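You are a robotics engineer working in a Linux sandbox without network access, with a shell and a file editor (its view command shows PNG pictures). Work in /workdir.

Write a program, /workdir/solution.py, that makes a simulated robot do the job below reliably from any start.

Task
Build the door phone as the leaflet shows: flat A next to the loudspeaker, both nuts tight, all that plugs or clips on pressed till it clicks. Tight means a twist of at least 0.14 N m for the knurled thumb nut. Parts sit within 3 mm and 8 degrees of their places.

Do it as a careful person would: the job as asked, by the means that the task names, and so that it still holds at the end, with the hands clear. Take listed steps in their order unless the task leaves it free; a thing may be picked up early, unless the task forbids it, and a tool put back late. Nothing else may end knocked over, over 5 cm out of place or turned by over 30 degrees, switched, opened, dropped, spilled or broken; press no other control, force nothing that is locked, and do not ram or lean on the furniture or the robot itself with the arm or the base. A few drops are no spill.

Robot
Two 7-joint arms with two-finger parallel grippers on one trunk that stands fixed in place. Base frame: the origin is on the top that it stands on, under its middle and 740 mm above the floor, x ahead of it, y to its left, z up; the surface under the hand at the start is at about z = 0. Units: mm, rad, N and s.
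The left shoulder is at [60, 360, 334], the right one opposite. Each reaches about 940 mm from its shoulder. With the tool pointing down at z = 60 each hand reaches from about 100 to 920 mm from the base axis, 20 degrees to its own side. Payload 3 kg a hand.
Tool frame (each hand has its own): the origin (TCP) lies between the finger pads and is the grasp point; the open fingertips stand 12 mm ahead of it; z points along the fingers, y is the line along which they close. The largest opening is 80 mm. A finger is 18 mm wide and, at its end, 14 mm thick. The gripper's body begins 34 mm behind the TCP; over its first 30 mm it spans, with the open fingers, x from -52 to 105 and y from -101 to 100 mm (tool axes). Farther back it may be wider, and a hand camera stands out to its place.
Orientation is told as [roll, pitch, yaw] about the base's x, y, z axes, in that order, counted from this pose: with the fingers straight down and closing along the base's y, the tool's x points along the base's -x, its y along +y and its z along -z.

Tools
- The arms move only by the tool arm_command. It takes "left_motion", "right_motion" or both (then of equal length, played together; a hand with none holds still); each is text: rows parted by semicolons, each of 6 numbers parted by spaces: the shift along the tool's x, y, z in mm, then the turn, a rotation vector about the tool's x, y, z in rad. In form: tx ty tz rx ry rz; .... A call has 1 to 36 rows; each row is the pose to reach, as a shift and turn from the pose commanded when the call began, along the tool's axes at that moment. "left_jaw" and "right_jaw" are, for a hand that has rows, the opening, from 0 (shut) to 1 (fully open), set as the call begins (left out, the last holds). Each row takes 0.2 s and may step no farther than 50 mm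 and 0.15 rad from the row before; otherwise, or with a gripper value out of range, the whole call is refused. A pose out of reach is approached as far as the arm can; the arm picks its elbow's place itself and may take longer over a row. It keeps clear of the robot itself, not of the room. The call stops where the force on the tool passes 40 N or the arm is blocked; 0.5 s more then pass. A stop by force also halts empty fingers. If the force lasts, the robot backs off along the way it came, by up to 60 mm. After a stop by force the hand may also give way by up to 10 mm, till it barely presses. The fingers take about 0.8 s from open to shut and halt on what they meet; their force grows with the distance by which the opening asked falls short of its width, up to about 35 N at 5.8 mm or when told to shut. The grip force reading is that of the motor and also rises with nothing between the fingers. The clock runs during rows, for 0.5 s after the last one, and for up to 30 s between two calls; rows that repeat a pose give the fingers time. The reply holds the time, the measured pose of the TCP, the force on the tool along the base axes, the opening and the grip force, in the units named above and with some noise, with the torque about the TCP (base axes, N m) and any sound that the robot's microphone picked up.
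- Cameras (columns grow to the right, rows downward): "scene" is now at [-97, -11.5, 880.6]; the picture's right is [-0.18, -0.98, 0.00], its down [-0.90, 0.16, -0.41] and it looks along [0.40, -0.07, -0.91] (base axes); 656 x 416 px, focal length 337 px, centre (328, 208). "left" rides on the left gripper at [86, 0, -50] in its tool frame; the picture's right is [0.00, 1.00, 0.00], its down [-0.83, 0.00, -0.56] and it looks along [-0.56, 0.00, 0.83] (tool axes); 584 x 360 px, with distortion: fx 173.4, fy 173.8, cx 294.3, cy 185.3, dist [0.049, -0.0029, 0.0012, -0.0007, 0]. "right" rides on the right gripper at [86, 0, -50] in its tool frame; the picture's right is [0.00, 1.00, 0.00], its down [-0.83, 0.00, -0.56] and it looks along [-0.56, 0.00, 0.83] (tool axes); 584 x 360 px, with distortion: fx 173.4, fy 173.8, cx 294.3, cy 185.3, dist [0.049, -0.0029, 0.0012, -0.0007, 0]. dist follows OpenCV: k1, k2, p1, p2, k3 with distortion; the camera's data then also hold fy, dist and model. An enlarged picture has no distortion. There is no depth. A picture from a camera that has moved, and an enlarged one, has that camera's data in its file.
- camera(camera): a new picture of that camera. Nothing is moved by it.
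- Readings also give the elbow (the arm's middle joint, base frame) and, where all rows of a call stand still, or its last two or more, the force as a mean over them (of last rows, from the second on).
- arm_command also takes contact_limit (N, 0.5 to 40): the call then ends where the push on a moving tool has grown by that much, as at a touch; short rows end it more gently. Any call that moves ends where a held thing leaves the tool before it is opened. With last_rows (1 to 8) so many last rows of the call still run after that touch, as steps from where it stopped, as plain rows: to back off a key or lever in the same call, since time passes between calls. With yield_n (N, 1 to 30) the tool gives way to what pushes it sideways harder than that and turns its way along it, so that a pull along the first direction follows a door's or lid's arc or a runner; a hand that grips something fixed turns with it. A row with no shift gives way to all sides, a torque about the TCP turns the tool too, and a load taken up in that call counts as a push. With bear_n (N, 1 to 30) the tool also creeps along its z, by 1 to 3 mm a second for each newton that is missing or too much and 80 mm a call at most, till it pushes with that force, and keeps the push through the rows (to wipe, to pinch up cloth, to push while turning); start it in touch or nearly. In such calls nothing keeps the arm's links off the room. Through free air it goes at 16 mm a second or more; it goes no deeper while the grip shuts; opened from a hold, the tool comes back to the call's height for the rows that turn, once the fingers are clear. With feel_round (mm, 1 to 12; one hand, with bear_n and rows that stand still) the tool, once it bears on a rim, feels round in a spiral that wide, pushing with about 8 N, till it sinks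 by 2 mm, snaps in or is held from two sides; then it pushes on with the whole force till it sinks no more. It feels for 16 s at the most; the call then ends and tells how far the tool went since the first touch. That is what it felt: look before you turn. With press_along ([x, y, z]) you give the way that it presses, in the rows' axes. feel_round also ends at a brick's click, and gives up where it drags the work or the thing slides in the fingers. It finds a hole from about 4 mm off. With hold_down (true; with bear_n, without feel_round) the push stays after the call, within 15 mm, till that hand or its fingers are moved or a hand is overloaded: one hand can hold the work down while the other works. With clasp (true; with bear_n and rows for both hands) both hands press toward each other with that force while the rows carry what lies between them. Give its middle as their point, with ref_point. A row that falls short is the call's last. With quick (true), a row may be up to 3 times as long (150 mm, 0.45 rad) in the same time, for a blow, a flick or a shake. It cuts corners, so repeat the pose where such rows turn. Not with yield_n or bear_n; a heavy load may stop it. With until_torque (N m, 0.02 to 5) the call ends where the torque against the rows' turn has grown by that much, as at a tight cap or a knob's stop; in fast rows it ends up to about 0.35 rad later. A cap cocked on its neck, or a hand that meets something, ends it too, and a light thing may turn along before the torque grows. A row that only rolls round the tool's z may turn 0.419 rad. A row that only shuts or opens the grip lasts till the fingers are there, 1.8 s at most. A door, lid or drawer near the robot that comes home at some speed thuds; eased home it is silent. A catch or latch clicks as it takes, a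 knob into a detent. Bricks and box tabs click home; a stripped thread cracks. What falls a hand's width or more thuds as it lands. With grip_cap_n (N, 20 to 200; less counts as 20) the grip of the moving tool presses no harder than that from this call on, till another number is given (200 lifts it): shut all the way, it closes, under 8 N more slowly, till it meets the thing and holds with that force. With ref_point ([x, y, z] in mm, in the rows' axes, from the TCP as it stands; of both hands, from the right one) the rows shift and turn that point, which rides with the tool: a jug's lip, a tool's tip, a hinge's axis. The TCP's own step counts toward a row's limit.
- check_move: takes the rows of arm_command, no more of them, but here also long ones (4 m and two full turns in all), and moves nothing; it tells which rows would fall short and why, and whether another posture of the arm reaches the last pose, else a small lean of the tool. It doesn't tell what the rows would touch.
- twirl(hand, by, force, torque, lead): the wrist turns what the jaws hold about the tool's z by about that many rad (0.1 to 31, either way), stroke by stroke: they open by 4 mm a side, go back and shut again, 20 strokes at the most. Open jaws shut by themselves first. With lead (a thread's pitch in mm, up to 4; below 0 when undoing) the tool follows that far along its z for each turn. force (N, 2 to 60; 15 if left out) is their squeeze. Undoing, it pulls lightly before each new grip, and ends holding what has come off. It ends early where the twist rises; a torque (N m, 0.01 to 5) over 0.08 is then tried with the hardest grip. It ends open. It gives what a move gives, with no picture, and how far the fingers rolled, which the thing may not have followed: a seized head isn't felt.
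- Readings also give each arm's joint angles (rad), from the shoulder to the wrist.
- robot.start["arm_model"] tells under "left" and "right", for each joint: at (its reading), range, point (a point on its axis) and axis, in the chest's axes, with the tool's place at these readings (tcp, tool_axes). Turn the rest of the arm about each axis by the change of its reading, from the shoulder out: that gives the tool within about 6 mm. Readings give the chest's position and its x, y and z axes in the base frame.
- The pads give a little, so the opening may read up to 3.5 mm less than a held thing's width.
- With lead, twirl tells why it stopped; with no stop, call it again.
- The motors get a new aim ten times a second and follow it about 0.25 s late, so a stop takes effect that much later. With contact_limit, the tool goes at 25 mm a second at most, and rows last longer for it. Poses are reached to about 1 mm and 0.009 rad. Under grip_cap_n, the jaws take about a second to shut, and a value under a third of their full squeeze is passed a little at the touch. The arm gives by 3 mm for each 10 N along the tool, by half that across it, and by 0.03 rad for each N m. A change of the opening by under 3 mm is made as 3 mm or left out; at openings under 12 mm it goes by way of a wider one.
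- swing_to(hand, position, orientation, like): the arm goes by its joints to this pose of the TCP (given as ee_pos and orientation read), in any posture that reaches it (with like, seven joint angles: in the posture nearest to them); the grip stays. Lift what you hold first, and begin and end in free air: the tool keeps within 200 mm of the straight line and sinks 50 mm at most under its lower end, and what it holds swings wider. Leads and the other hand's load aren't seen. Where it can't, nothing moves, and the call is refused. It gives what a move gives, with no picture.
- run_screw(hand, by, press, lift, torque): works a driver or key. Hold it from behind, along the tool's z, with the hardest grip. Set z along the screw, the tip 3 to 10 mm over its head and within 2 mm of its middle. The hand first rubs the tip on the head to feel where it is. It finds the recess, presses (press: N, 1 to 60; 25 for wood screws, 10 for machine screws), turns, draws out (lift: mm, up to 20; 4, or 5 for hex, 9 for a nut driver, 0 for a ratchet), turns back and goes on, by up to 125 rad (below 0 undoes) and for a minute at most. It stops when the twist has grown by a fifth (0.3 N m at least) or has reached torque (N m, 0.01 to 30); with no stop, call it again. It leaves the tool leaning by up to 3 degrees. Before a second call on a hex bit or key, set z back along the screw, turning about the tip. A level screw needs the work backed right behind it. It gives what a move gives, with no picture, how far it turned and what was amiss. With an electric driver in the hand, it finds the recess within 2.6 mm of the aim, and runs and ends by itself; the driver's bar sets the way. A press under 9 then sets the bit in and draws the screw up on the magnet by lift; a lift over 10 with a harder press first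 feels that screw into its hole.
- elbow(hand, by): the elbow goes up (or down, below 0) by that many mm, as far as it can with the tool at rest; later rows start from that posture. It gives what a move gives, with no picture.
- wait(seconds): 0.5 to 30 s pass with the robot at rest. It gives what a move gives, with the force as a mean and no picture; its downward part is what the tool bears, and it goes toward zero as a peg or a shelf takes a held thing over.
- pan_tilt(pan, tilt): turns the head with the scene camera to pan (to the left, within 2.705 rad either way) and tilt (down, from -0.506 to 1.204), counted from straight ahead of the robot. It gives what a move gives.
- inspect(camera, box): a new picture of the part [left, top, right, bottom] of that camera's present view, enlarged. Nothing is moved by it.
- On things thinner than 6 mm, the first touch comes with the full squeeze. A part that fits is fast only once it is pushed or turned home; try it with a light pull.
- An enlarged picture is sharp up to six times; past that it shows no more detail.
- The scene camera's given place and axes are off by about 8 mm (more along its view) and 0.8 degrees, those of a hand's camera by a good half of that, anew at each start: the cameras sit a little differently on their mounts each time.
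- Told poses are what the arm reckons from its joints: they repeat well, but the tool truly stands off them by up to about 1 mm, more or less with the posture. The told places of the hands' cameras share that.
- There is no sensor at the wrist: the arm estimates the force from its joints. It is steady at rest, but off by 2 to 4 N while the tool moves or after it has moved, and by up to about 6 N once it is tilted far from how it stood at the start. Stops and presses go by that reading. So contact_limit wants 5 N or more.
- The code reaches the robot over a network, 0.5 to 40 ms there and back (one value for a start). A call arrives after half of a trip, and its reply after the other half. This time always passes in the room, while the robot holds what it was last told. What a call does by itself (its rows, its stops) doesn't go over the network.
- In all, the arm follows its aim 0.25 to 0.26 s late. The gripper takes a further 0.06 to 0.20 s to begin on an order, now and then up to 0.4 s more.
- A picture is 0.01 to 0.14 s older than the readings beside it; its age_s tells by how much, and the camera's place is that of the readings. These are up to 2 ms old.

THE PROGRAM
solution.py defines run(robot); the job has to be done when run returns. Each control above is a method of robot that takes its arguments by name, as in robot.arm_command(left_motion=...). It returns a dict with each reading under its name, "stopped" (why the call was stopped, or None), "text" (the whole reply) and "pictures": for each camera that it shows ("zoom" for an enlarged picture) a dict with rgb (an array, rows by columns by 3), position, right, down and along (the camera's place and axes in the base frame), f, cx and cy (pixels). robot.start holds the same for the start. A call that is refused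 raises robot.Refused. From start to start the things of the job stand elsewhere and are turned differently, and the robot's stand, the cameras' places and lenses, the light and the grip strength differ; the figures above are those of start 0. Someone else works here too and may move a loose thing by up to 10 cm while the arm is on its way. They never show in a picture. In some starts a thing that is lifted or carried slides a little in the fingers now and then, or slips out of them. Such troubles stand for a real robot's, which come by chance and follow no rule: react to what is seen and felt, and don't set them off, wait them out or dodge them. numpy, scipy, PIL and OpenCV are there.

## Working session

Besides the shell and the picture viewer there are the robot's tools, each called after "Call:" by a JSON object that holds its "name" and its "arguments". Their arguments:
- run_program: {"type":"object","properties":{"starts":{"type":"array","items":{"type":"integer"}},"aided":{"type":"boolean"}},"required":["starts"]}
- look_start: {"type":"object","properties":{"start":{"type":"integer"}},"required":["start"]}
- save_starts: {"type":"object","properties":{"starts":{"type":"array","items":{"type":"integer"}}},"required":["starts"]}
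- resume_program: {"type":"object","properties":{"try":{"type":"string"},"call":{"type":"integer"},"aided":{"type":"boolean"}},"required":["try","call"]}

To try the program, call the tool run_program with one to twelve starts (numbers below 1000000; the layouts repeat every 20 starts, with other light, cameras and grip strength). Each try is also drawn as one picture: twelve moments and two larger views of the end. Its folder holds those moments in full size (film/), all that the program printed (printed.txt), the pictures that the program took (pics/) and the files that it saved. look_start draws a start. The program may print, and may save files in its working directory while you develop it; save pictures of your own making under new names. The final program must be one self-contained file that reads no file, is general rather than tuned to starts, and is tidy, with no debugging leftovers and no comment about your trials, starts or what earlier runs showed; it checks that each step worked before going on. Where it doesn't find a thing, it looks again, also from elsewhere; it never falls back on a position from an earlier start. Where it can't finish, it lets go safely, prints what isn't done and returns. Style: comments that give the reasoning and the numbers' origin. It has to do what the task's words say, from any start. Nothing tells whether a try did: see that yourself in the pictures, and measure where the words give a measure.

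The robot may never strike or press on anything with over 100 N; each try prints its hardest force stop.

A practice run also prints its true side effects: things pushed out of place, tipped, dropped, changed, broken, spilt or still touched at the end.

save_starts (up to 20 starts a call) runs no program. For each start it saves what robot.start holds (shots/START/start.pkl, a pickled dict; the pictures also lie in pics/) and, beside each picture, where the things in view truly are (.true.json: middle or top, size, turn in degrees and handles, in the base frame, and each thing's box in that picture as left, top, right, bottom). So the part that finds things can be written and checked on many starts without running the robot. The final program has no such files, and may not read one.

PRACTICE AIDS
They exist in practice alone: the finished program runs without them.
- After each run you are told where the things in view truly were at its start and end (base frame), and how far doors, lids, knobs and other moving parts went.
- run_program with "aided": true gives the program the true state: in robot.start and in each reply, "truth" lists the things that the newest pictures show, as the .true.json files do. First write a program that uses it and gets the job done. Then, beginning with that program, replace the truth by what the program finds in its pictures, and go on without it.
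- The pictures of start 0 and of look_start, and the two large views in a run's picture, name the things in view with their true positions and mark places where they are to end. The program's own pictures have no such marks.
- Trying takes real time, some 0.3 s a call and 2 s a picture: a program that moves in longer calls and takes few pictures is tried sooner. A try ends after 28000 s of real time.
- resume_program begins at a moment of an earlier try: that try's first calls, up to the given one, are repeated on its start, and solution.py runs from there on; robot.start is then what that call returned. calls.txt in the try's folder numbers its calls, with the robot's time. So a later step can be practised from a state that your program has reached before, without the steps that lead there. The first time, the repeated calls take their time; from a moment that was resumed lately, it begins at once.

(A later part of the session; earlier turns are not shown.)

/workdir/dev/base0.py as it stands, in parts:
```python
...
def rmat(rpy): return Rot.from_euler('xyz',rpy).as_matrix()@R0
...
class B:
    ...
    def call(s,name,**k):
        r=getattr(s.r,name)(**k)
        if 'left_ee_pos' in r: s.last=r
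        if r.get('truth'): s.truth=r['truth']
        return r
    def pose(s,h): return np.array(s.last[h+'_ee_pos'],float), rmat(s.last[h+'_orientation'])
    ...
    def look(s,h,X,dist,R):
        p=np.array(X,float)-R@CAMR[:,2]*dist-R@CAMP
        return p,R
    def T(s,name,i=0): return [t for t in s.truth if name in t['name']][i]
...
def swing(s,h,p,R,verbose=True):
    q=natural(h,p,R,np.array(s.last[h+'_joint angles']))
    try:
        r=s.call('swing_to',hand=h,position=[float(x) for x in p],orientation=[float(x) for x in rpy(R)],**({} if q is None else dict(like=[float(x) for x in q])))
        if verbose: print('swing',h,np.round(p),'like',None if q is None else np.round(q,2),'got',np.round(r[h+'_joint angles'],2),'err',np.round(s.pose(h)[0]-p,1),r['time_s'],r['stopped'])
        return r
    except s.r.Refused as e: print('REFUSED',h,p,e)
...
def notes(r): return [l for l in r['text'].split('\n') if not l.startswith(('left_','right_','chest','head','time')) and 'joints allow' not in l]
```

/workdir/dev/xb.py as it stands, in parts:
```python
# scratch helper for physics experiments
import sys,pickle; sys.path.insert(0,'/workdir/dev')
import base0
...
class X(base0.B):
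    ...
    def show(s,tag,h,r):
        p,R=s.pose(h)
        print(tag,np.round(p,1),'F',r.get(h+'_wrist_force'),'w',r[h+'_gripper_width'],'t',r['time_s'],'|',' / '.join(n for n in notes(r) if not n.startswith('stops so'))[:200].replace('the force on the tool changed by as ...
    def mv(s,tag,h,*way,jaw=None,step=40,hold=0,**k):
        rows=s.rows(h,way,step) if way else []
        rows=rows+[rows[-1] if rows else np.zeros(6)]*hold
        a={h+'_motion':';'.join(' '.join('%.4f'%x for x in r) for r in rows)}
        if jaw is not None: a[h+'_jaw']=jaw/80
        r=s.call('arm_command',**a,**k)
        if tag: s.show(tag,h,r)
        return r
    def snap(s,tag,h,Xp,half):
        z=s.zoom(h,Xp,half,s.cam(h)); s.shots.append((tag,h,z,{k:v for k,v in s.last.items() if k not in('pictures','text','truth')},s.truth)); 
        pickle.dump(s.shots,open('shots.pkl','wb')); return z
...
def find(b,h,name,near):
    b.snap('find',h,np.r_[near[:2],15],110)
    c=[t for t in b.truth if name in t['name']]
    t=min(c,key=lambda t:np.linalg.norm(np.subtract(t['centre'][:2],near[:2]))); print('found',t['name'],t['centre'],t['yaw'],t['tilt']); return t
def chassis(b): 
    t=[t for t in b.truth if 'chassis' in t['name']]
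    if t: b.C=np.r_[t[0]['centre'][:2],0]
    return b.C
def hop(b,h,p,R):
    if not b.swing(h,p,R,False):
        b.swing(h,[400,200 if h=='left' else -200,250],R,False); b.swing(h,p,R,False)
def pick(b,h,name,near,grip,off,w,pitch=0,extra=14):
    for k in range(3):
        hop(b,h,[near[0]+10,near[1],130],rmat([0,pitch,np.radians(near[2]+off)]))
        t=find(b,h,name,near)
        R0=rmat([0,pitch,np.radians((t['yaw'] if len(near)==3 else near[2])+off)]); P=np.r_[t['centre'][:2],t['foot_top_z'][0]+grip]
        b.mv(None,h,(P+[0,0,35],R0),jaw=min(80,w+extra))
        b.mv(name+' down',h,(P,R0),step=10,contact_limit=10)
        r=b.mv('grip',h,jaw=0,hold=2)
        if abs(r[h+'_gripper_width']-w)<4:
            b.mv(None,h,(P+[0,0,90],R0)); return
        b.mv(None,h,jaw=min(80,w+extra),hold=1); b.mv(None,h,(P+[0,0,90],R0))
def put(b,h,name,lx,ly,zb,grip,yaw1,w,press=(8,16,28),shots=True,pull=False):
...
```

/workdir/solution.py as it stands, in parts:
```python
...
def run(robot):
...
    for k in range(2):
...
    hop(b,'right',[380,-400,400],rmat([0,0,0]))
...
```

Call:
{"name": "run_program", "arguments": {"starts": [8], "aided": true}}

```text
start 8: the program ran to its end; ended at 101 s after 77 calls; force stops 1, the hardest at 40 N; side effects: none; picture: runs/013_start8/film.png
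truly, at the start (base frame, mm): round loudspeaker middle [320.0, 120.0, 17.0], turned -90.0 degrees; red name plate middle [354.0, -328.0, 22.0], turned 12.0 degrees; yellow name plate middle [310.0, -460.0, 7.0], turned 97.0 degrees; teal name plate middle [411.0, -189.0, 22.0], turned 47.0 degrees; door phone cover middle [475.0, -70.0, 24.0], turned -90.0 degrees; camera module middle [215.0, 194.0, 15.0], turned -145.0 degrees; fob reader middle [258.0, 121.0, 19.0], turned 20.0 degrees; steel bell push middle [423.0, -51.0, 16.0], turned -113.0 degrees; steel bell push middle [318.0, -486.0, 6.0], turned -99.0 degrees; steel bell push middle [416.0, -383.0, 16.0], turned 101.0 degrees; knurled thumb nut middle [390.0, -255.0, 17.0], turned -4.0 degrees; knurled thumb nut middle [413.0, -327.0, 17.0], turned 125.0 degrees; lens bezel middle [383.0, -490.0, 6.0], turned -19.0 degrees; rain hood middle [415.0, 166.0, 35.0], turned 77.0 degrees; door phone leaflet middle [637.0, 41.0, 133.0], turned -91.0 degrees; green job board middle [390.0, -70.0, 9.0], turned -90.0 degrees
truly, at the end (base frame, mm): round loudspeaker middle [341.0, -22.0, 27.0], turned -90.0 degrees; red name plate middle [354.0, -328.0, 22.0], turned 12.0 degrees; yellow name plate middle [310.0, -460.0, 7.0], turned 97.0 degrees; teal name plate middle [411.0, -189.0, 22.0], turned 47.0 degrees; door phone cover middle [341.0, -70.0, 37.0], turned -90.0 degrees; steel bell push middle [422.0, -52.0, 16.0], turned -136.0 degrees; steel bell push middle [318.0, -486.0, 6.0], turned -99.0 degrees; steel bell push middle [415.0, -382.0, 16.0], turned 116.0 degrees; knurled thumb nut middle [390.0, -255.0, 17.0], turned -4.0 degrees; knurled thumb nut middle [413.0, -327.0, 17.0], turned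 125.0 degrees; lens bezel middle [383.0, -490.0, 6.0], turned -19.0 degrees; rain hood middle [415.0, 166.0, 35.0], turned 77.0 degrees; door phone chassis middle [341.0, -70.0, 30.0], turned -90.0 degrees; green job board middle [390.0, -70.0, 9.0], turned -90.0 degrees; door phone leaflet middle [637.0, 41.0, 133.0], turned -91.0 degrees
, approached as far as the arm can: row 1 (row 1: joint 3, 5, 6 at its end (1 is at the shoulder); short by 0.0 mm and 0.0 rad)
pull [339.2  21.6  54.8] F [-2.3, -1.3, 0.5] w 12.9 t 19.3 | 
open [339.2  21.6  54.8] F [-1.9, -1.1, 0.4] w 36.8 t 20.6 | 
[([339.0, 25.0, 39.0], -72.0, 11, [21.0, 57.0])]
found round loudspeaker [320.0, 120.0, 17.0] -90.0 0
speaker down [319.8 119.7  29. ] F [-2.6, -1.3, -0.3] w 49.7 t 29.9 | 
grip [319.6 119.8  28.7] F [-2.3, -1.6, -0.3] w 34.6 t 31.5 | 
over [340.8 -22.2  59.3] F [-3.6, -2.2, -1.8] w 34.6 t 42.0 | 
touch [341.3 -22.4  38.5] F [-2.6, -1.5, -0.5] w 34.6 t 44.3 | stopped in row 3 (left hand): TOUCH
bear 12 [341.3 -22.5  38.5] F [-5.0, 1.8, 11.1] w 34.6 t 46.0 | 
bear 28 [341.3 -22.8  36.4] F [-3.6, -0.7, 0.7] w 35.0 t 47.9 | stopped in row 6 (left hand): the force on the tool passed its limit at 40 N (the readings are from after the stop); the commanded pose is now the measured one
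pull [340.9 -22.7  37.6] F [-3.3, -1.5, -0.5] w 35.0 t 49.0 | 
open [340.9 -22.7  37.6] F [-3.0, -1.2, 0.0] w 43.0 t 50.1 | 
[([341.0, -22.0, 27.0], -90.0, 0, [19.0, 35.0])]
found fob reader [258.0, 121.0, 19.0] 20.0 0
fob down [257.8 120.8  29.3] F [-2.9, -1.2, 0.1] w 53.9 t 60.7 | 
grip [258.5 120.8  28.7] F [-2.1, -0.5, -1.3] w 39.2 t 62.0 | 
over [ 341.5 -161.8   60.8] F [-2.3, -1.5, -0.3] w 39.2 t 67.1 | 
touch [ 340.9 -162.7   43. ] F [-1.3, -0.4, 1.3] w 39.2 t 69.3 | stopped in row 3 (left hand): TOUCH
bear 12 [ 341.  -162.7   42.8] F [-3.4, 1.3, 11.9] w 39.2 t 71.0 | 
bear 20 [ 341.1 -162.8   42.5] F [-5.6, 5.1, 21.3] w 39.2 t 72.7 | 
bear 28 [ 341.  -162.8   41.7] F [-7.2, 7.5, 28.5] w 39.2 t 74.4 | heard: snap
pull [ 341.1 -162.9   41.7] F [-6.6, 6.3, 25.8] w 39.2 t 75.6 | 
open [ 340.7 -162.5   41.6] F [-1.0, -2.4, 0.6] w 47.2 t 77.5 | 
[([341.0, -162.0, 30.0], -90.0, 0, [20.0, 39.0])]
found door phone cover [475.0, -70.0, 24.0] -90.0 0
cover down [474.7 -70.   33.2] F [-1.9, -3.5, -0.8] w 76.3 t 86.1 | 
grip [474.7 -70.   32.8] F [-2.7, -3.5, -0.8] w 58.1 t 88.0 | 
over [341.2 -69.9  59. ] F [-1.0, -2.1, -2.4] w 58.1 t 91.4 | 
touch [340.9 -71.   45.7] F [-1.8, -1.1, -0.3] w 58.1 t 93.5 | stopped in row 3 (left hand): TOUCH
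bear 12 [341.  -71.   45.6] F [-3.5, -0.8, 9.1] w 58.1 t 95.2 | 
bear 28 [341.1 -71.1  45.5] F [-7.5, 5.0, 27.5] w 58.1 t 96.9 | 
pull [341.2 -71.2  45.5] F [-6.6, 3.4, 22.2] w 58.1 t 98.0 | 
open [341.  -70.8  45.5] F [-1.9, -1.7, -1.6] w 65.1 t 100.0 | 
[([341.0, -70.0, 37.0], -90.0, 3, [15.0, 59.0])]
```

```bash
cd /workdir && cat runs/013_start8/printed.txt | cut -c1-260 | head -32; python3 dev/mont.py 13 1-175 -c 4 -r -g 1.3 -w 440
```

```text
found camera module [215.0, 194.0, 15.0] -145.0 0
camera down [216.1 193.6  28.7] F [-0.4, -2.9, -1.4] w 44.1 t 9.3 | left hand out of reach, approached as far as the arm can: row 4 (row 4: joint 3 at its end (1 is at the shoulder); short by 9.0 mm and 0.0 rad)
grip [216.1 193.6  28.6] F [-0.3, -2.9, -1.4] w 29.0 t 10.7 | 
REFUSED left [340.  20. 109.] it found no way there; nothing moved
REFUSED left [400, 200, 250] it found no way there; nothing moved
REFUSED left [340.  20. 109.] it found no way there; nothing moved
over [335.9  25.2  63. ] F [-1.5, -0.6, -0.9] w 12.6 t 14.2 | left hand out of reach, approached as far as the arm can: row 8 (row 8: joint 3, 5, 6 at its end (1 is at the shoulder); short by 7.0 mm and 0.017 rad)
touch [339.2  21.6  54.8] F [-2.8, -1.5, 1.5] w 12.9 t 16.1 | stopped in row 2 (left hand): TOUCH
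bear 12 [339.2  21.6  54.8] F [-2.5, -1.5, 0.6] w 12.9 t 16.8 | left hand out of reach, approached as far as the arm can: row 1 (row 1: joint 3, 5, 6 at its end (1 is at the shoulder); short by 0.0 mm and 0.0 rad)
bear 20 [339.2  21.6  54.8] F [-2.3, -1.5, 0.4] w 12.9 t 17.5 | left hand out of reach, approached as far as the arm can: row 1 (row 1: joint 3, 5, 6 at its end (1 is at the shoulder); short by 0.0 mm and 0.0 rad)
bear 28 [339.2  21.6  54.8] F [-2.3, -1.3, 0.5] w 12.9 t 18.2 | left hand out of reach, approached as far as the arm can: row 1 (row 1: joint 3, 5, 6 at its end (1 is at the shoulder); short by 0.0 mm and 0.0 rad)
pull [339.2  21.6  54.8] F [-2.3, -1.3, 0.5] w 12.9 t 19.3 | 
open [339.2  21.6  54.8] F [-1.9, -1.1, 0.4] w 36.8 t 20.6 | 
[([339.0, 25.0, 39.0], -72.0, 11, [21.0, 57.0])]
found round loudspeaker [320.0, 120.0, 17.0] -90.0 0
speaker down [319.8 119.7  29. ] F [-2.6, -1.3, -0.3] w 49.7 t 29.9 | 
grip [319.6 119.8  28.7] F [-2.3, -1.6, -0.3] w 34.6 t 31.5 | 
over [340.8 -22.2  59.3] F [-3.6, -2.2, -1.8] w 34.6 t 42.0 | 
touch [341.3 -22.4  38.5] F [-2.6, -1.5, -0.5] w 34.6 t 44.3 | stopped in row 3 (left hand): TOUCH
bear 12 [341.3 -22.5  38.5] F [-5.0, 1.8, 11.1] w 34.6 t 46.0 | 
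bear 28 [341.3 -22.8  36.4] F [-3.6, -0.7, 0.7] w 35.0 t 47.9 | stopped in row 6 (left hand): the force on the tool passed its limit at 40 N (the readings are from after the stop); the commanded pose is now the measured one
pull [340.9 -22.7  37.6] F [-3.3, -1.5, -0.5] w 35.0 t 49.0 | 
open [340.9 -22.7  37.6] F [-3.0, -1.2, 0.0] w 43.0 t 50.1 | 
[([341.0, -22.0, 27.0], -90.0, 0, [19.0, 35.0])]
found fob reader [258.0, 121.0, 19.0] 20.0 0
fob down [257.8 120.8  29.3] F [-2.9, -1.2, 0.1] w 53.9 t 60.7 | 
grip [258.5 120.8  28.7] F [-2.1, -0.5, -1.3] w 39.2 t 62.0 | 
over [ 341.5 -161.8   60.8] F [-2.3, -1.5, -0.3] w 39.2 t 67.1 | 
touch [ 340.9 -162.7   43. ] F [-1.3, -0.4, 1.3] w 39.2 t 69.3 | stopped in row 3 (left hand): TOUCH
bear 12 [ 341.  -162.7   42.8] F [-3.4, 1.3, 11.9] w 39.2 t 71.0 | 
bear 20 [ 341.1 -162.8   42.5] F [-5.6, 5.1, 21.3] w 39.2 t 72.7 | 
bear 28 [ 341.  -162.8   41.7] F [-7.2, 7.5, 28.5] w 39.2 t 74.4 | heard: snap
```

View /workdir/v/a.png

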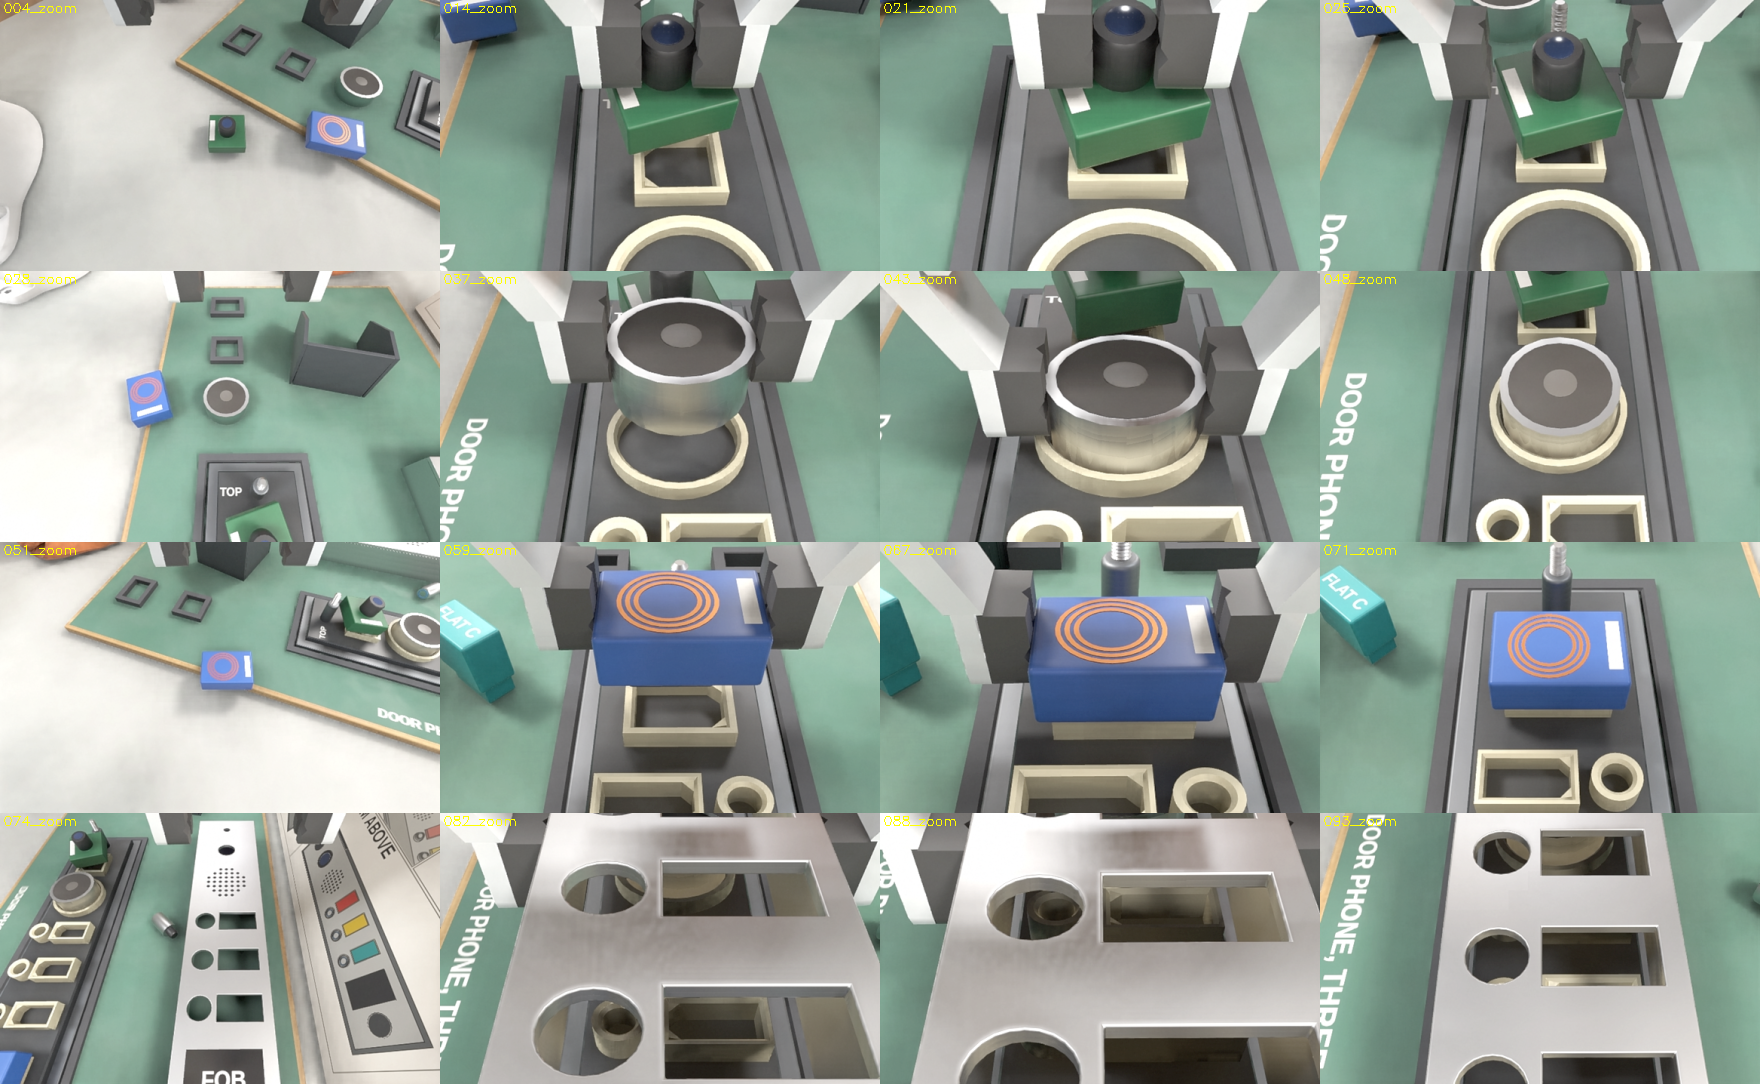

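```bash
cd /workdir
cat > dev/x3.py <<'E'
import sys; sys.path.insert(0,'/workdir/dev')
from xb import *
def run(robot):
    b=X(robot); b.C=np.array([290,-70,0.]); q=0.5**.5
    a=np.array([.385,-.923,0]); R=rmat([0,0,np.arctan2(a[1],a[0])]); h='right'
    for k in range(2):
        hop(b,h,[352,-262,110],R)
        t=find(b,h,'push',(352,-262)); P=np.r_[t['centre'][:2],9+13.2]-8.8*a
        b.mv(None,h,(P+[0,0,30],R),jaw=25); b.mv('down',h,(P,R),step=10,contact_limit=10)
        r=b.mv('grip',h,jaw=0,hold=2); b.mv(None,h,(P+[0,0,120],R))
        if r['right_gripper_width']>10: break
    G=np.array([370,-20,260.]); zg=np.array([0,q,-q]); xg=np.array([0,-q,-q]); Rg=np.c_[xg,np.cross(zg,xg),zg]
    hop(b,h,G,Rg); b.snap('held',h,G+6.7*zg,25)
    zt=xg; xt=zg; Rt=np.c_[xt,np.cross(zt,xt),zt]; T=G+6.7*zg-22.3*xg; h='left'
    hop(b,h,T-60*zt,Rt); print(b.last['left_joint angles'],b.last['right_joint angles'])
    b.snap('held',h,G+6.7*zg,30)
    print(robot.check_move(left_motion='0 0 20 0 0 0;0 0 40 0 0 0;0 0 50 0 0 0;0 0 60 0 0 0')['text'][-400:])
    b.mv('near',h,(T-15*zt,Rt),jaw=26); b.snap('held',h,G+6.7*zg,25)
    b.mv('at',h,(T,Rt),step=5,contact_limit=8); b.snap('held',h,G+6.7*zg,25)
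    b.mv('take',h,jaw=0,hold=2); b.show('other','right',b.last)
    b.mv('let go','right',jaw=25,hold=2); b.show('other','left',b.last)
    b.mv('back','right',(G-50*zg,Rg)); b.snap('held',h,T+12*zt,25); b.snap('held','right',T+12*zt,25)
    hop(b,'right',[380,-400,400],rmat([0,0,0]))
    put(b,h,'push',-8,-15.5,20,26.5,0,13,press=(12,20,28),pull=True)
E
cp dev/x3.py solution.py
```

```text
(no output)
```

Call:
{"name": "run_program", "arguments": {"starts": [0], "aided": true}}

```text
start 0: the program ran to its end; ended at 43 s after 34 calls; force stops 1, the hardest at 47 N; side effects: none; picture: runs/014_start0/film.png
truly, at the start (base frame, mm): round loudspeaker middle [256.0, 124.0, 17.0], turned 19.0 degrees; red name plate middle [303.0, -411.0, 22.0], turned -109.0 degrees; teal name plate middle [369.0, -93.0, 22.0], turned -175.0 degrees; door phone cover middle [425.0, -70.0, 24.0], turned -90.0 degrees; camera module middle [164.0, 95.0, 15.0], turned 136.0 degrees; fob reader middle [159.0, 175.0, 10.0], turned 102.0 degrees; steel bell push middle [352.0, -262.0, 16.0], turned 127.0 degrees; steel bell push middle [391.0, -353.0, 16.0], turned -91.0 degrees; knurled thumb nut middle [366.0, -192.0, 17.0], turned 179.0 degrees; knurled thumb nut middle [380.0, -313.0, 17.0], turned -34.0 degrees; lens bezel middle [304.0, -495.0, 6.0], turned 120.0 degrees; rain hood middle [383.0, 243.0, 35.0], turned -55.0 degrees; door phone leaflet middle [583.0, -70.0, 133.0], turned -90.0 degrees; green job board middle [340.0, -70.0, 9.0], turned -90.0 degrees; door phone chassis middle [290.0, -70.0, 30.0], turned -90.0 degrees
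truly, at the end (base frame, mm): round loudspeaker middle [256.0, 124.0, 17.0], turned 20.0 degrees; red name plate middle [303.0, -411.0, 22.0], turned -109.0 degrees; yellow name plate middle [243.0, -424.0, 22.0], turned -115.0 degrees; teal name plate middle [369.0, -93.0, 22.0], turned -175.0 degrees; door phone cover middle [425.0, -70.0, 24.0], turned -90.0 degrees; camera module middle [164.0, 95.0, 15.0], turned 136.0 degrees; fob reader middle [159.0, 175.0, 10.0], turned 102.0 degrees; steel bell push middle [355.0, -261.0, 16.0], turned 23.0 degrees; steel bell push middle [390.0, -354.0, 16.0], turned -164.0 degrees; knurled thumb nut middle [366.0, -192.0, 17.0], turned 179.0 degrees; knurled thumb nut middle [380.0, -313.0, 17.0], turned -34.0 degrees; lens bezel middle [304.0, -495.0, 6.0], turned 120.0 degrees; rain hood middle [383.0, 243.0, 35.0], turned -55.0 degrees; door phone chassis middle [290.0, -70.0, 30.0], turned -90.0 degrees; green job board middle [340.0, -70.0, 9.0], turned -90.0 degrees; door phone leaflet middle [583.0, -70.0, 133.0], turned -90.0 degrees
found steel bell push [352.0, -262.0, 16.0] 127.0 90
down [ 349.4 -253.3   29.1] F [0.4, -0.2, 0.9] w 25.5 t 6.1 | stopped in row 4 (right hand): the force on the tool passed its limit at 47 N (the readings are from after the stop); the commanded pose is now the measured one
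grip [ 349.6 -253.4   30.1] F [-0.5, 0.4, 3.1] w 10.1 t 7.5 | 
[0.696, -0.436, -0.012, 2.705, 1.127, 0.644, -1.756] [0.661, -0.264, 0.093, 2.67, 1.374, 0.578, -1.967]
every row is in reach
near [369.3  11.1 280.8] F [1.8, 0.3, 0.5] w 26.0 t 18.8 | 
at [3.700e+02 2.000e-01 2.709e+02] F [1.5, 0.1, 2.9] w 26.0 t 19.9 | 
take [3.701e+02 2.000e-01 2.709e+02] F [1.5, 0.2, 2.8] w 0.0 t 21.2 | 
other [370.4 -20.1 260.1] F [1.6, -3.4, -0.2] w 0.0 t 21.2 | 
let go [370.4 -20.1 260.1] F [1.4, -3.4, -0.4] w 25.0 t 22.5 | 
other [3.701e+02 2.000e-01 2.709e+02] F [1.4, 0.2, 2.8] w 0.0 t 22.5 | 
back [369.1 -55.5 295.2] F [0.2, -1.7, -0.4] w 25.0 t 23.4 | 
over [274.2 -61.9  67.6] F [-0.4, 0.5, 0.9] w 0.0 t 32.4 | 
touch [275.3 -62.1  44.1] F [0.8, 0.8, 0.4] w 0.0 t 34.5 | 
bear 12 [274.8 -61.7  39.4] F [-0.8, 1.9, 10.2] w 0.0 t 36.2 | 
bear 20 [274.8 -61.8  39.4] F [-2.7, 5.7, 21.0] w 0.0 t 37.9 | 
bear 28 [274.8 -61.9  39.4] F [-4.1, 8.4, 28.7] w 0.0 t 39.6 | 
pull [274.9 -61.9  39.4] F [-3.0, 6.8, 23.2] w 0.0 t 40.7 | 
open [274.8 -62.   39.3] F [0.9, -0.4, 0.1] w 20.0 t 42.3 | 
[([355.0, -261.0, 16.0], 23.0, 90, [7.0, 24.0]), ([390.0, -354.0, 16.0], -164.0, 90, [8.0, 23.0])]
```

```bash
cd /workdir && cat runs/014_start0/printed.txt | cut -c1-260 | head -12; python3 dev/mont.py 14 1-175 -c 4 -r -g 1.3 -w 440
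```

```text
found steel bell push [352.0, -262.0, 16.0] 127.0 90
down [ 349.4 -253.3   29.1] F [0.4, -0.2, 0.9] w 25.5 t 6.1 | stopped in row 4 (right hand): the force on the tool passed its limit at 47 N (the readings are from after the stop); the commanded pose is now the measured one
grip [ 349.6 -253.4   30.1] F [-0.5, 0.4, 3.1] w 10.1 t 7.5 | 
[0.696, -0.436, -0.012, 2.705, 1.127, 0.644, -1.756] [0.661, -0.264, 0.093, 2.67, 1.374, 0.578, -1.967]
every row is in reach
near [369.3  11.1 280.8] F [1.8, 0.3, 0.5] w 26.0 t 18.8 | 
at [3.700e+02 2.000e-01 2.709e+02] F [1.5, 0.1, 2.9] w 26.0 t 19.9 | 
take [3.701e+02 2.000e-01 2.709e+02] F [1.5, 0.2, 2.8] w 0.0 t 21.2 | 
other [370.4 -20.1 260.1] F [1.6, -3.4, -0.2] w 0.0 t 21.2 | 
let go [370.4 -20.1 260.1] F [1.4, -3.4, -0.4] w 25.0 t 22.5 | 
other [3.701e+02 2.000e-01 2.709e+02] F [1.4, 0.2, 2.8] w 0.0 t 22.5 | 
back [369.1 -55.5 295.2] F [0.2, -1.7, -0.4] w 25.0 t 23.4 | 
```

View /workdir/v/a.png

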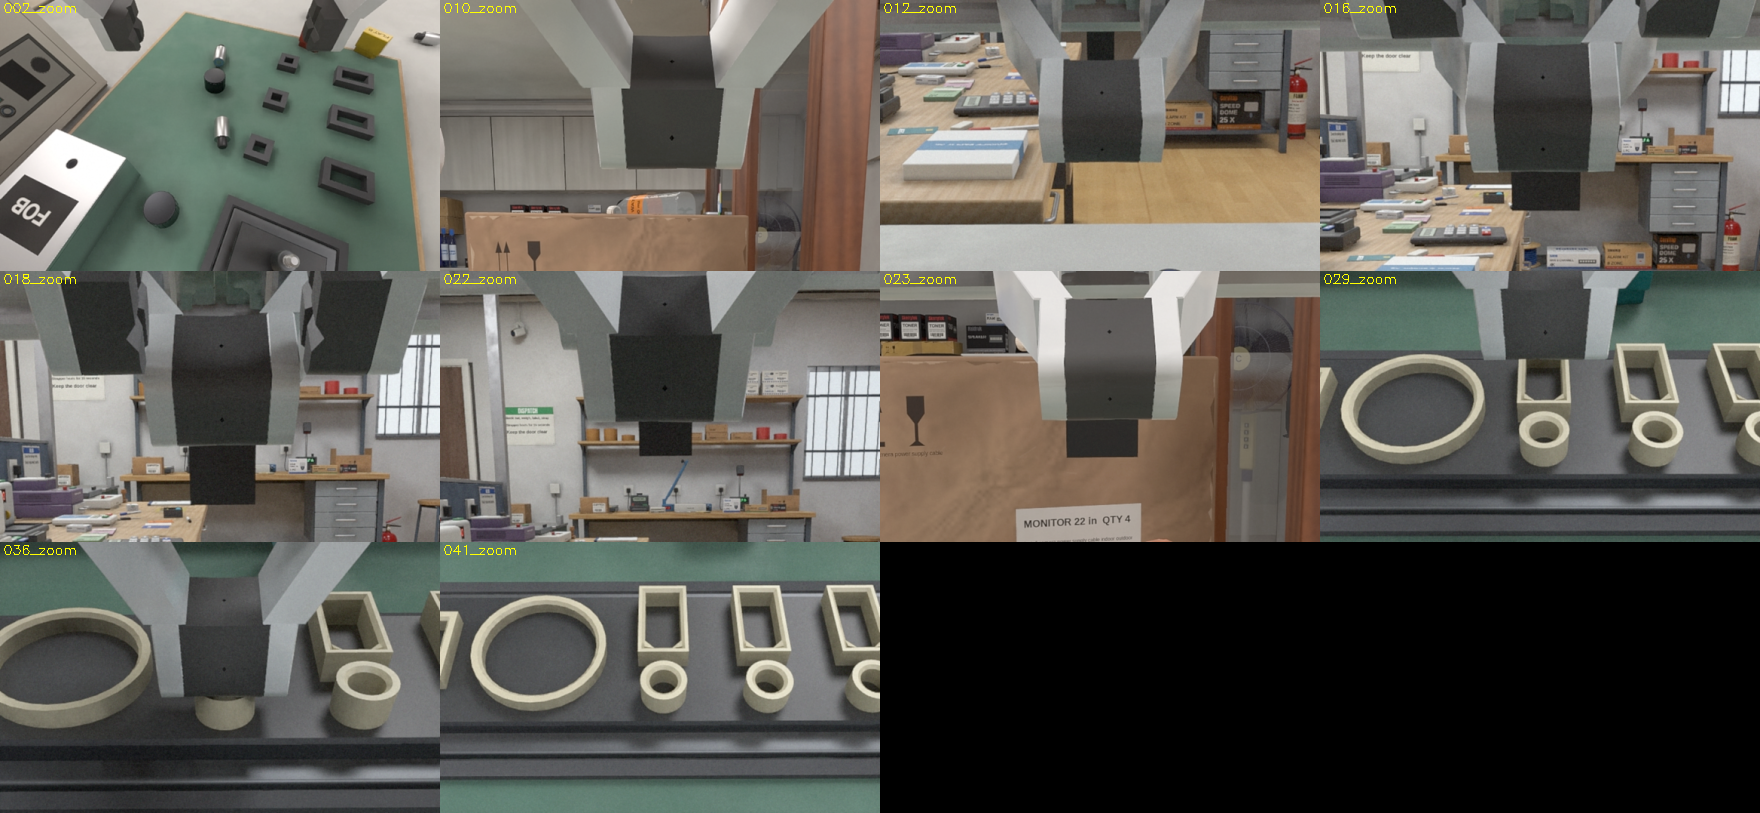

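```bash
cd /workdir
cat > dev/x4.py <<'E'
import sys; sys.path.insert(0,'/workdir/dev')
from xb import *
def run(robot):
    b=X(robot); b.C=np.array([290,-70,0.])
    hop(b,'right',[380,-400,400],rmat([0,0,0]))
    H=np.array([383,243,35.])
    for yaw,pitch in ((-55,0.1),(0,0.0),(90,0.0),(-130,0.0),(0,0.55)):
        p,R=b.look('left',H,190,rmat([0,pitch,np.radians(yaw)]))
        if b.swing('left',p,R,False): b.snap('hood','left',H,50)
    pick(b,'left','camera',(164,95,136),20,-180,30); put(b,'left','camera',-90,0,20,20,90,30,press=(12,20,28))
    pick(b,'left','cover',(425,-70,-90),24,180,58,extra=18); put(b,'left','cover',0,0,13,24,90,58,press=(12,))
    hop(b,'left',[380,360,350],rmat([0,0,0])); h='right'
    pick(b,h,'nut',(366,-192,-90,0),15,0,20)
    Q=chassis(b)+[0,-122,43+15]; R1=rmat([0,0,-np.pi/2])
    hop(b,h,Q+[0,0,60],R1); b.mv('over',h,(Q+[0,0,20],R1),hold=1); b.snap('nut',h,Q-[0,0,5],30)
    b.mv('touch',h,(Q,R1),step=2,contact_limit=5); b.snap('nut',h,Q-[0,0,5],30)
    for k in range(3):
        r=b.call('twirl',hand=h,by=20,lead=1.5,torque=0.2); b.show('twirl',h,r); print(notes(r),r['right_torque'])
        b.snap('nut',h,Q-[0,0,5],30); print([(t['centre'],t['yaw'],t['tilt'],t['foot_top_z']) for t in b.truth if 'nut' in t['name']])
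E
cp dev/x4.py solution.py
```

```text
(no output)
```

Call:
{"name": "run_program", "arguments": {"starts": [0], "aided": true}}

```text
start 0: the program ran to its end; ended at 169 s after 70 calls; force stops 3, the hardest at 52 N; side effects: none; picture: runs/015_start0/film.png
truly, at the start (base frame, mm): round loudspeaker middle [256.0, 124.0, 17.0], turned 19.0 degrees; red name plate middle [303.0, -411.0, 22.0], turned -109.0 degrees; teal name plate middle [369.0, -93.0, 22.0], turned -175.0 degrees; door phone cover middle [425.0, -70.0, 24.0], turned -90.0 degrees; camera module middle [164.0, 95.0, 15.0], turned 136.0 degrees; fob reader middle [159.0, 175.0, 10.0], turned 102.0 degrees; steel bell push middle [352.0, -262.0, 16.0], turned 127.0 degrees; steel bell push middle [391.0, -353.0, 16.0], turned -91.0 degrees; knurled thumb nut middle [366.0, -192.0, 17.0], turned 179.0 degrees; knurled thumb nut middle [380.0, -313.0, 17.0], turned -34.0 degrees; lens bezel middle [304.0, -495.0, 6.0], turned 120.0 degrees; rain hood middle [383.0, 243.0, 35.0], turned -55.0 degrees; door phone leaflet middle [583.0, -70.0, 133.0], turned -90.0 degrees; green job board middle [340.0, -70.0, 9.0], turned -90.0 degrees; door phone chassis middle [290.0, -70.0, 30.0], turned -90.0 degrees
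truly, at the end (base frame, mm): round loudspeaker middle [256.0, 124.0, 17.0], turned 19.0 degrees; red name plate middle [303.0, -411.0, 22.0], turned -109.0 degrees; yellow name plate middle [243.0, -424.0, 22.0], turned -115.0 degrees; teal name plate middle [369.0, -93.0, 22.0], turned -175.0 degrees; door phone cover middle [289.0, -71.0, 29.0], turned -90.0 degrees; fob reader middle [159.0, 175.0, 10.0], turned 102.0 degrees; steel bell push middle [351.0, -262.0, 16.0], turned -157.0 degrees; steel bell push middle [171.0, -490.0, 7.0], turned 1.0 degrees; steel bell push middle [390.0, -354.0, 16.0], turned -164.0 degrees; knurled thumb nut middle [289.0, -193.0, 55.0], turned 174.0 degrees; knurled thumb nut middle [380.0, -313.0, 17.0], turned -34.0 degrees; rain hood middle [383.0, 243.0, 35.0], turned -55.0 degrees; door phone chassis middle [290.0, -71.0, 31.0], turned -90.0 degrees; green job board middle [340.0, -70.0, 9.0], turned -90.0 degrees; door phone leaflet middle [583.0, -70.0, 133.0], turned -90.0 degrees; orange t-shirt middle [411.0, 419.0, 46.0], its own corners (two of the hem, then the upper outer ends) [[455.0, 518.0, 2.0], [435.0, 485.0, 1.0], [371.0, 515.0, 30.0], [386.0, 516.0, 4.0]], the middle of its top edge [389.0, 360.0, 78.0], 12% lying open
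0 | 
[([290.0, 21.0, 35.0], -90.0, 0, [20.0, 49.0])]
found door phone cover [425.0, -70.0, 24.0] -90.0 0
cover down [424.9 -69.7  33.2] F [0.6, 0.3, 0.4] w 76.2 t 57.4 | 
grip [424.9 -69.7  33.2] F [-0.1, 0.9, 1.1] w 58.0 t 58.7 | 
over [289.5 -68.9  58.7] F [0.2, -0.2, -0.1] w 58.0 t 62.3 | 
touch [290.  -69.2  37.4] F [-0.2, -1.0, -0.5] w 58.0 t 64.7 | stopped in row 3 (left hand): TOUCH
bear 12 [290.1 -69.6  37.2] F [-1.4, 2.4, 8.5] w 58.0 t 66.4 | 
open [290.  -69.6  37.2] F [-0.5, -0.2, 0.0] w 65.0 t 68.8 | 
[([290.0, -70.0, 28.0], -90.0, 0, [13.0, 43.0])]
found knurled thumb nut [366.0, -192.0, 17.0] 179.0 0
nut down [ 366.3 -191.8   24.7] F [-0.1, 0.4, 1.6] w 34.3 t 82.3 | 
grip [ 366.3 -191.8   24.7] F [-0.3, 0.7, 1.4] w 19.2 t 83.4 | 
over [ 290.2 -191.    78. ] F [-1.1, 1.1, 0.2] w 19.2 t 87.7 | 
touch [ 289.7 -191.3   62.9] F [0.1, 1.8, -3.8] w 19.2 t 90.5 | stopped in row 10 (right hand): the force on the tool passed its limit at 52 N (the readings are from after the stop); the commanded pose is now the measured one
twirl [ 289.  -194.2   69.5] F [-1.5, 0.7, 2.4] w 19.2 t 104.5 | stopped: the force on the tool passed its limit at 50 N (the readings are from after the stop); the commanded pose is now the measured one / fingers rolled: 1.902 / strokes: 2
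['stops so far: 2, the hardest at 52 N', 'stopped: the force on the tool passed its limit at 50 N (the readings are from after the stop); the commanded pose is now the measured one', 'fingers rolled: 1.902', 'strokes: 2'] [-0.21, 0.04, 0.01]
[([289.0, -194.0, 58.0], 57.0, 1, [50.0, 65.0]), ([380.0, -313.0, 17.0], -34.0, 0, [9.0, 24.0])]
twirl [ 288.6 -194.3   69.4] F [-0.2, 1.0, 0.1] w 19.2 t 109.0 | stopped: the force on the tool passed its limit at 40 N (the readings are from after the stop); the commanded pose is now the measured one / fingers rolled: 0.716 / strokes: 1
['stops so far: 3, the hardest at 52 N', 'stopped: the force on the tool passed its limit at 40 N (the readings are from after the stop); the commanded pose is now the measured one', 'fingers rolled: 0.716', 'strokes: 1'] [-0.04, 0.09, 0.03]
[([289.0, -194.0, 58.0], 2.0, 1, [50.0, 65.0]), ([380.0, -313.0, 17.0], -34.0, 0, [9.0, 24.0])]
twirl [ 289.5 -191.1   70.5] F [0.8, 0.6, 1.2] w 30.7 t 169.2 | fingers rolled: 16.057 / strokes: 6
['stops so far: 3, the hardest at 52 N', 'fingers rolled: 16.057', 'strokes: 6'] [-0.2, 0.1, 0.08]
[([289.0, -193.0, 55.0], 174.0, 0, [47.0, 62.0]), ([380.0, -313.0, 17.0], -34.0, 0, [9.0, 24.0])]
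```

```bash
cd /workdir && cat runs/015_start0/printed.txt | cut -c1-200 | head -24; python3 dev/mont.py 15 1-175 -c 5 -r -g 1.5 -w 370
```

```text
found camera module [164.0, 95.0, 15.0] 136.0 0
camera down [164.2  94.6  20.1] F [-0.9, -0.4, 2.6] w 43.9 t 23.6 | 
grip [164.1  94.6  20.1] F [-1.2, 0.6, 2.4] w 0.0 t 24.9 | 
found camera module [131.0, 38.0, 15.0] 149.0 0
camera down [130.8  38.3  19.6] F [-1.0, 0.3, 0.0] w 43.4 t 32.5 | 
grip [130.8  38.4  19.6] F [-0.8, 0.3, 0.0] w 29.1 t 33.8 | 
over [289.2  19.4  61.7] F [0.4, 0.0, 1.2] w 29.1 t 42.6 | 
touch [290.4  19.9  42.6] F [0.0, 0.3, -2.4] w 29.1 t 44.7 | stopped in row 3 (left hand): TOUCH
bear 12 [290.5  19.8  42.2] F [-1.6, 4.7, 11.9] w 29.1 t 46.4 | 
bear 20 [290.4  19.6  39.6] F [-2.5, 4.7, 18.7] w 29.1 t 48.1 | heard: snap
bear 28 [290.6  19.5  39.3] F [-2.9, 3.9, 28.8] w 29.1 t 49.9 | 
open [290.4  19.7  39.2] F [0.4, 0.4, 2.2] w 37.2 t 52.0 | 
[([290.0, 21.0, 35.0], -90.0, 0, [20.0, 49.0])]
found door phone cover [425.0, -70.0, 24.0] -90.0 0
cover down [424.9 -69.7  33.2] F [0.6, 0.3, 0.4] w 76.2 t 57.4 | 
grip [424.9 -69.7  33.2] F [-0.1, 0.9, 1.1] w 58.0 t 58.7 | 
over [289.5 -68.9  58.7] F [0.2, -0.2, -0.1] w 58.0 t 62.3 | 
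touch [290.  -69.2  37.4] F [-0.2, -1.0, -0.5] w 58.0 t 64.7 | stopped in row 3 (left hand): TOUCH
bear 12 [290.1 -69.6  37.2] F [-1.4, 2.4, 8.5] w 58.0 t 66.4 | 
open [290.  -69.6  37.2] F [-0.5, -0.2, 0.0] w 65.0 t 68.8 | 
[([290.0, -70.0, 28.0], -90.0, 0, [13.0, 43.0])]
found knurled thumb nut [366.0, -192.0, 17.0] 179.0 0
nut down [ 366.3 -191.8   24.7] F [-0.1, 0.4, 1.6] w 34.3 t 82.3 | 
grip [ 366.3 -191.8   24.7] F [-0.3, 0.7, 1.4] w 19.2 t 83.4 | 
```

View /workdir/v/a.png

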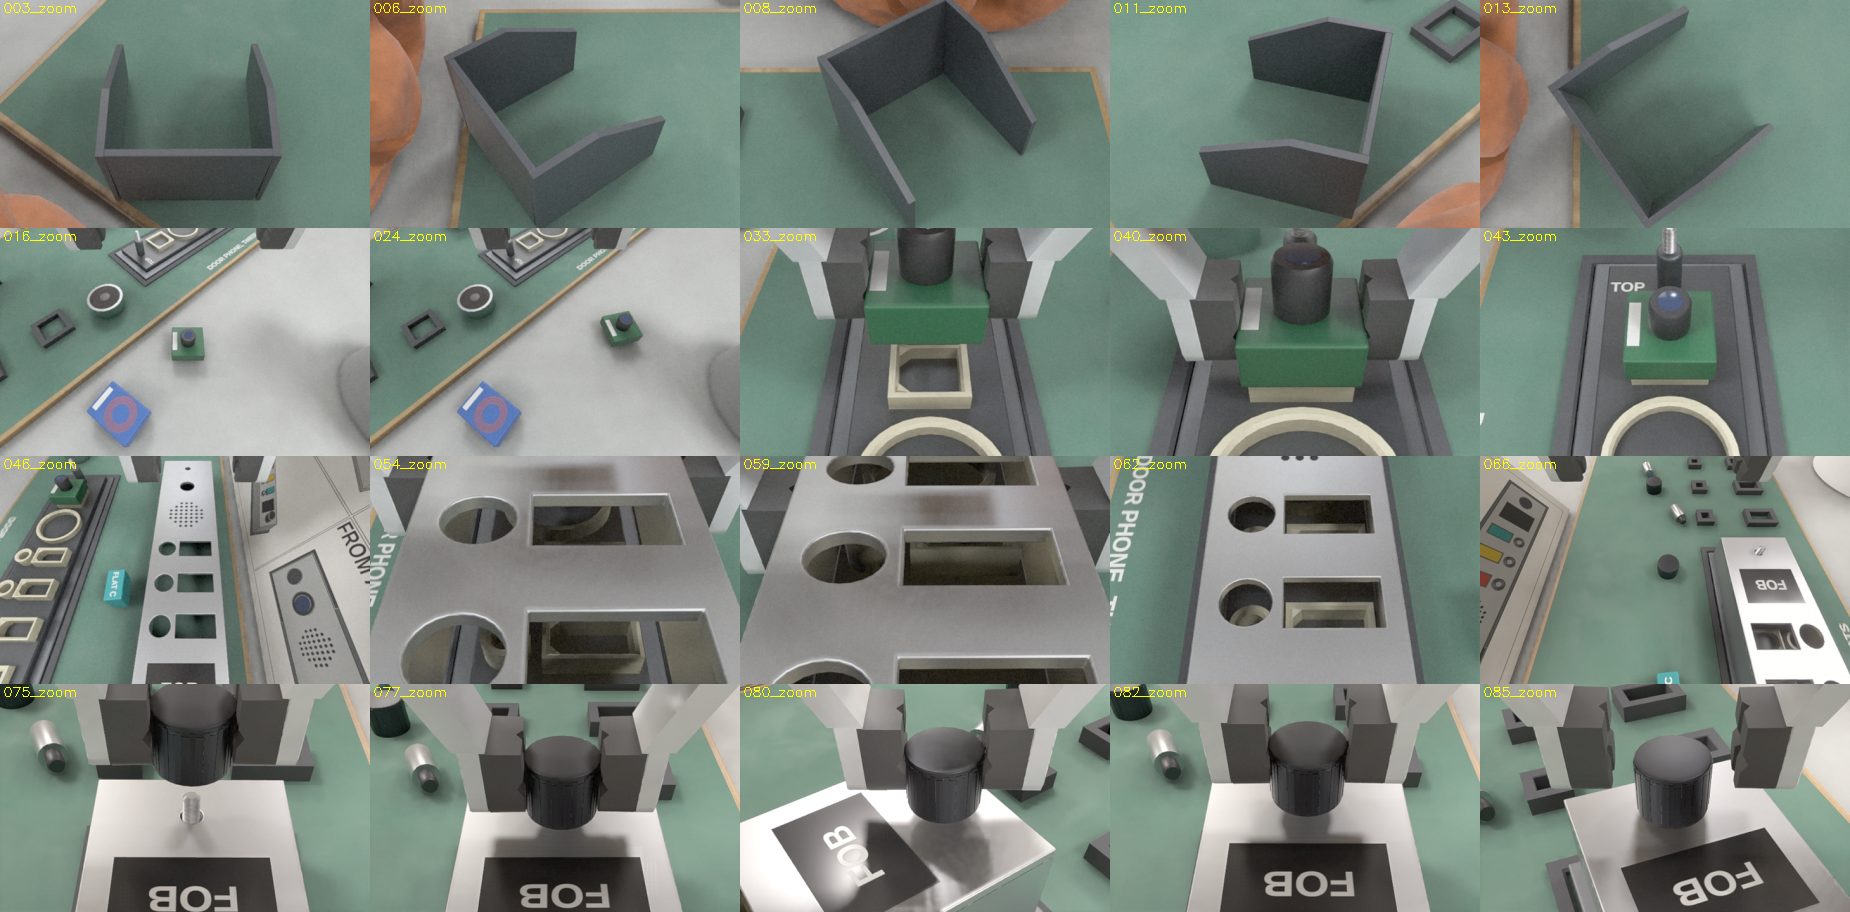

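```bash
cd /workdir
tail -12 runs/015_start0/calls.txt; cat > solution.py <<'E'
import sys; sys.path.insert(0,'/workdir/dev')
from xb import *
def run(robot):
    b=X(robot); h='right'
    def step(v,tag,n=3,**k):
        r=b.call('arm_command',right_motion=';'.join([' '.join('%f'%x for x in v)]*n),**k)
        print(tag,r['right_ee_pos'],round(r['right_orientation'][2],2),r.get('right_mean force'),r['right_torque'],[n[:80] for n in notes(r) if 'so far' not in n])
    def tr():
        b.snap('nut',h,[290,-192,50],30); print([(t['name'][-5:],t['centre'],t['yaw'],t['tilt']) for t in b.truth if 'nut' in t['name'] or 'chassis' in t['name']])
    p=b.pose(h)[0]; d=b.pose(h)[1].T@(np.array([290,-192,68.5])-p)
    step([*d,0,0,0],'in')
    for i in range(9): step([0,0,1,0,0,0],'in')
    tr()
    for i in range(8): step([0,0,0,0,0,0.4],'turn',n=2)
    tr()
E
```

```text
59 84.7 s arm_command
60 86.6 s swing_to
61 87.7 s arm_command
62 87.7 s inspect
63 90.5 s arm_command
64 90.5 s inspect
65 104.5 s twirl
66 104.5 s inspect
67 109.0 s twirl
68 109.0 s inspect
69 169.2 s twirl
70 169.2 s inspect
```

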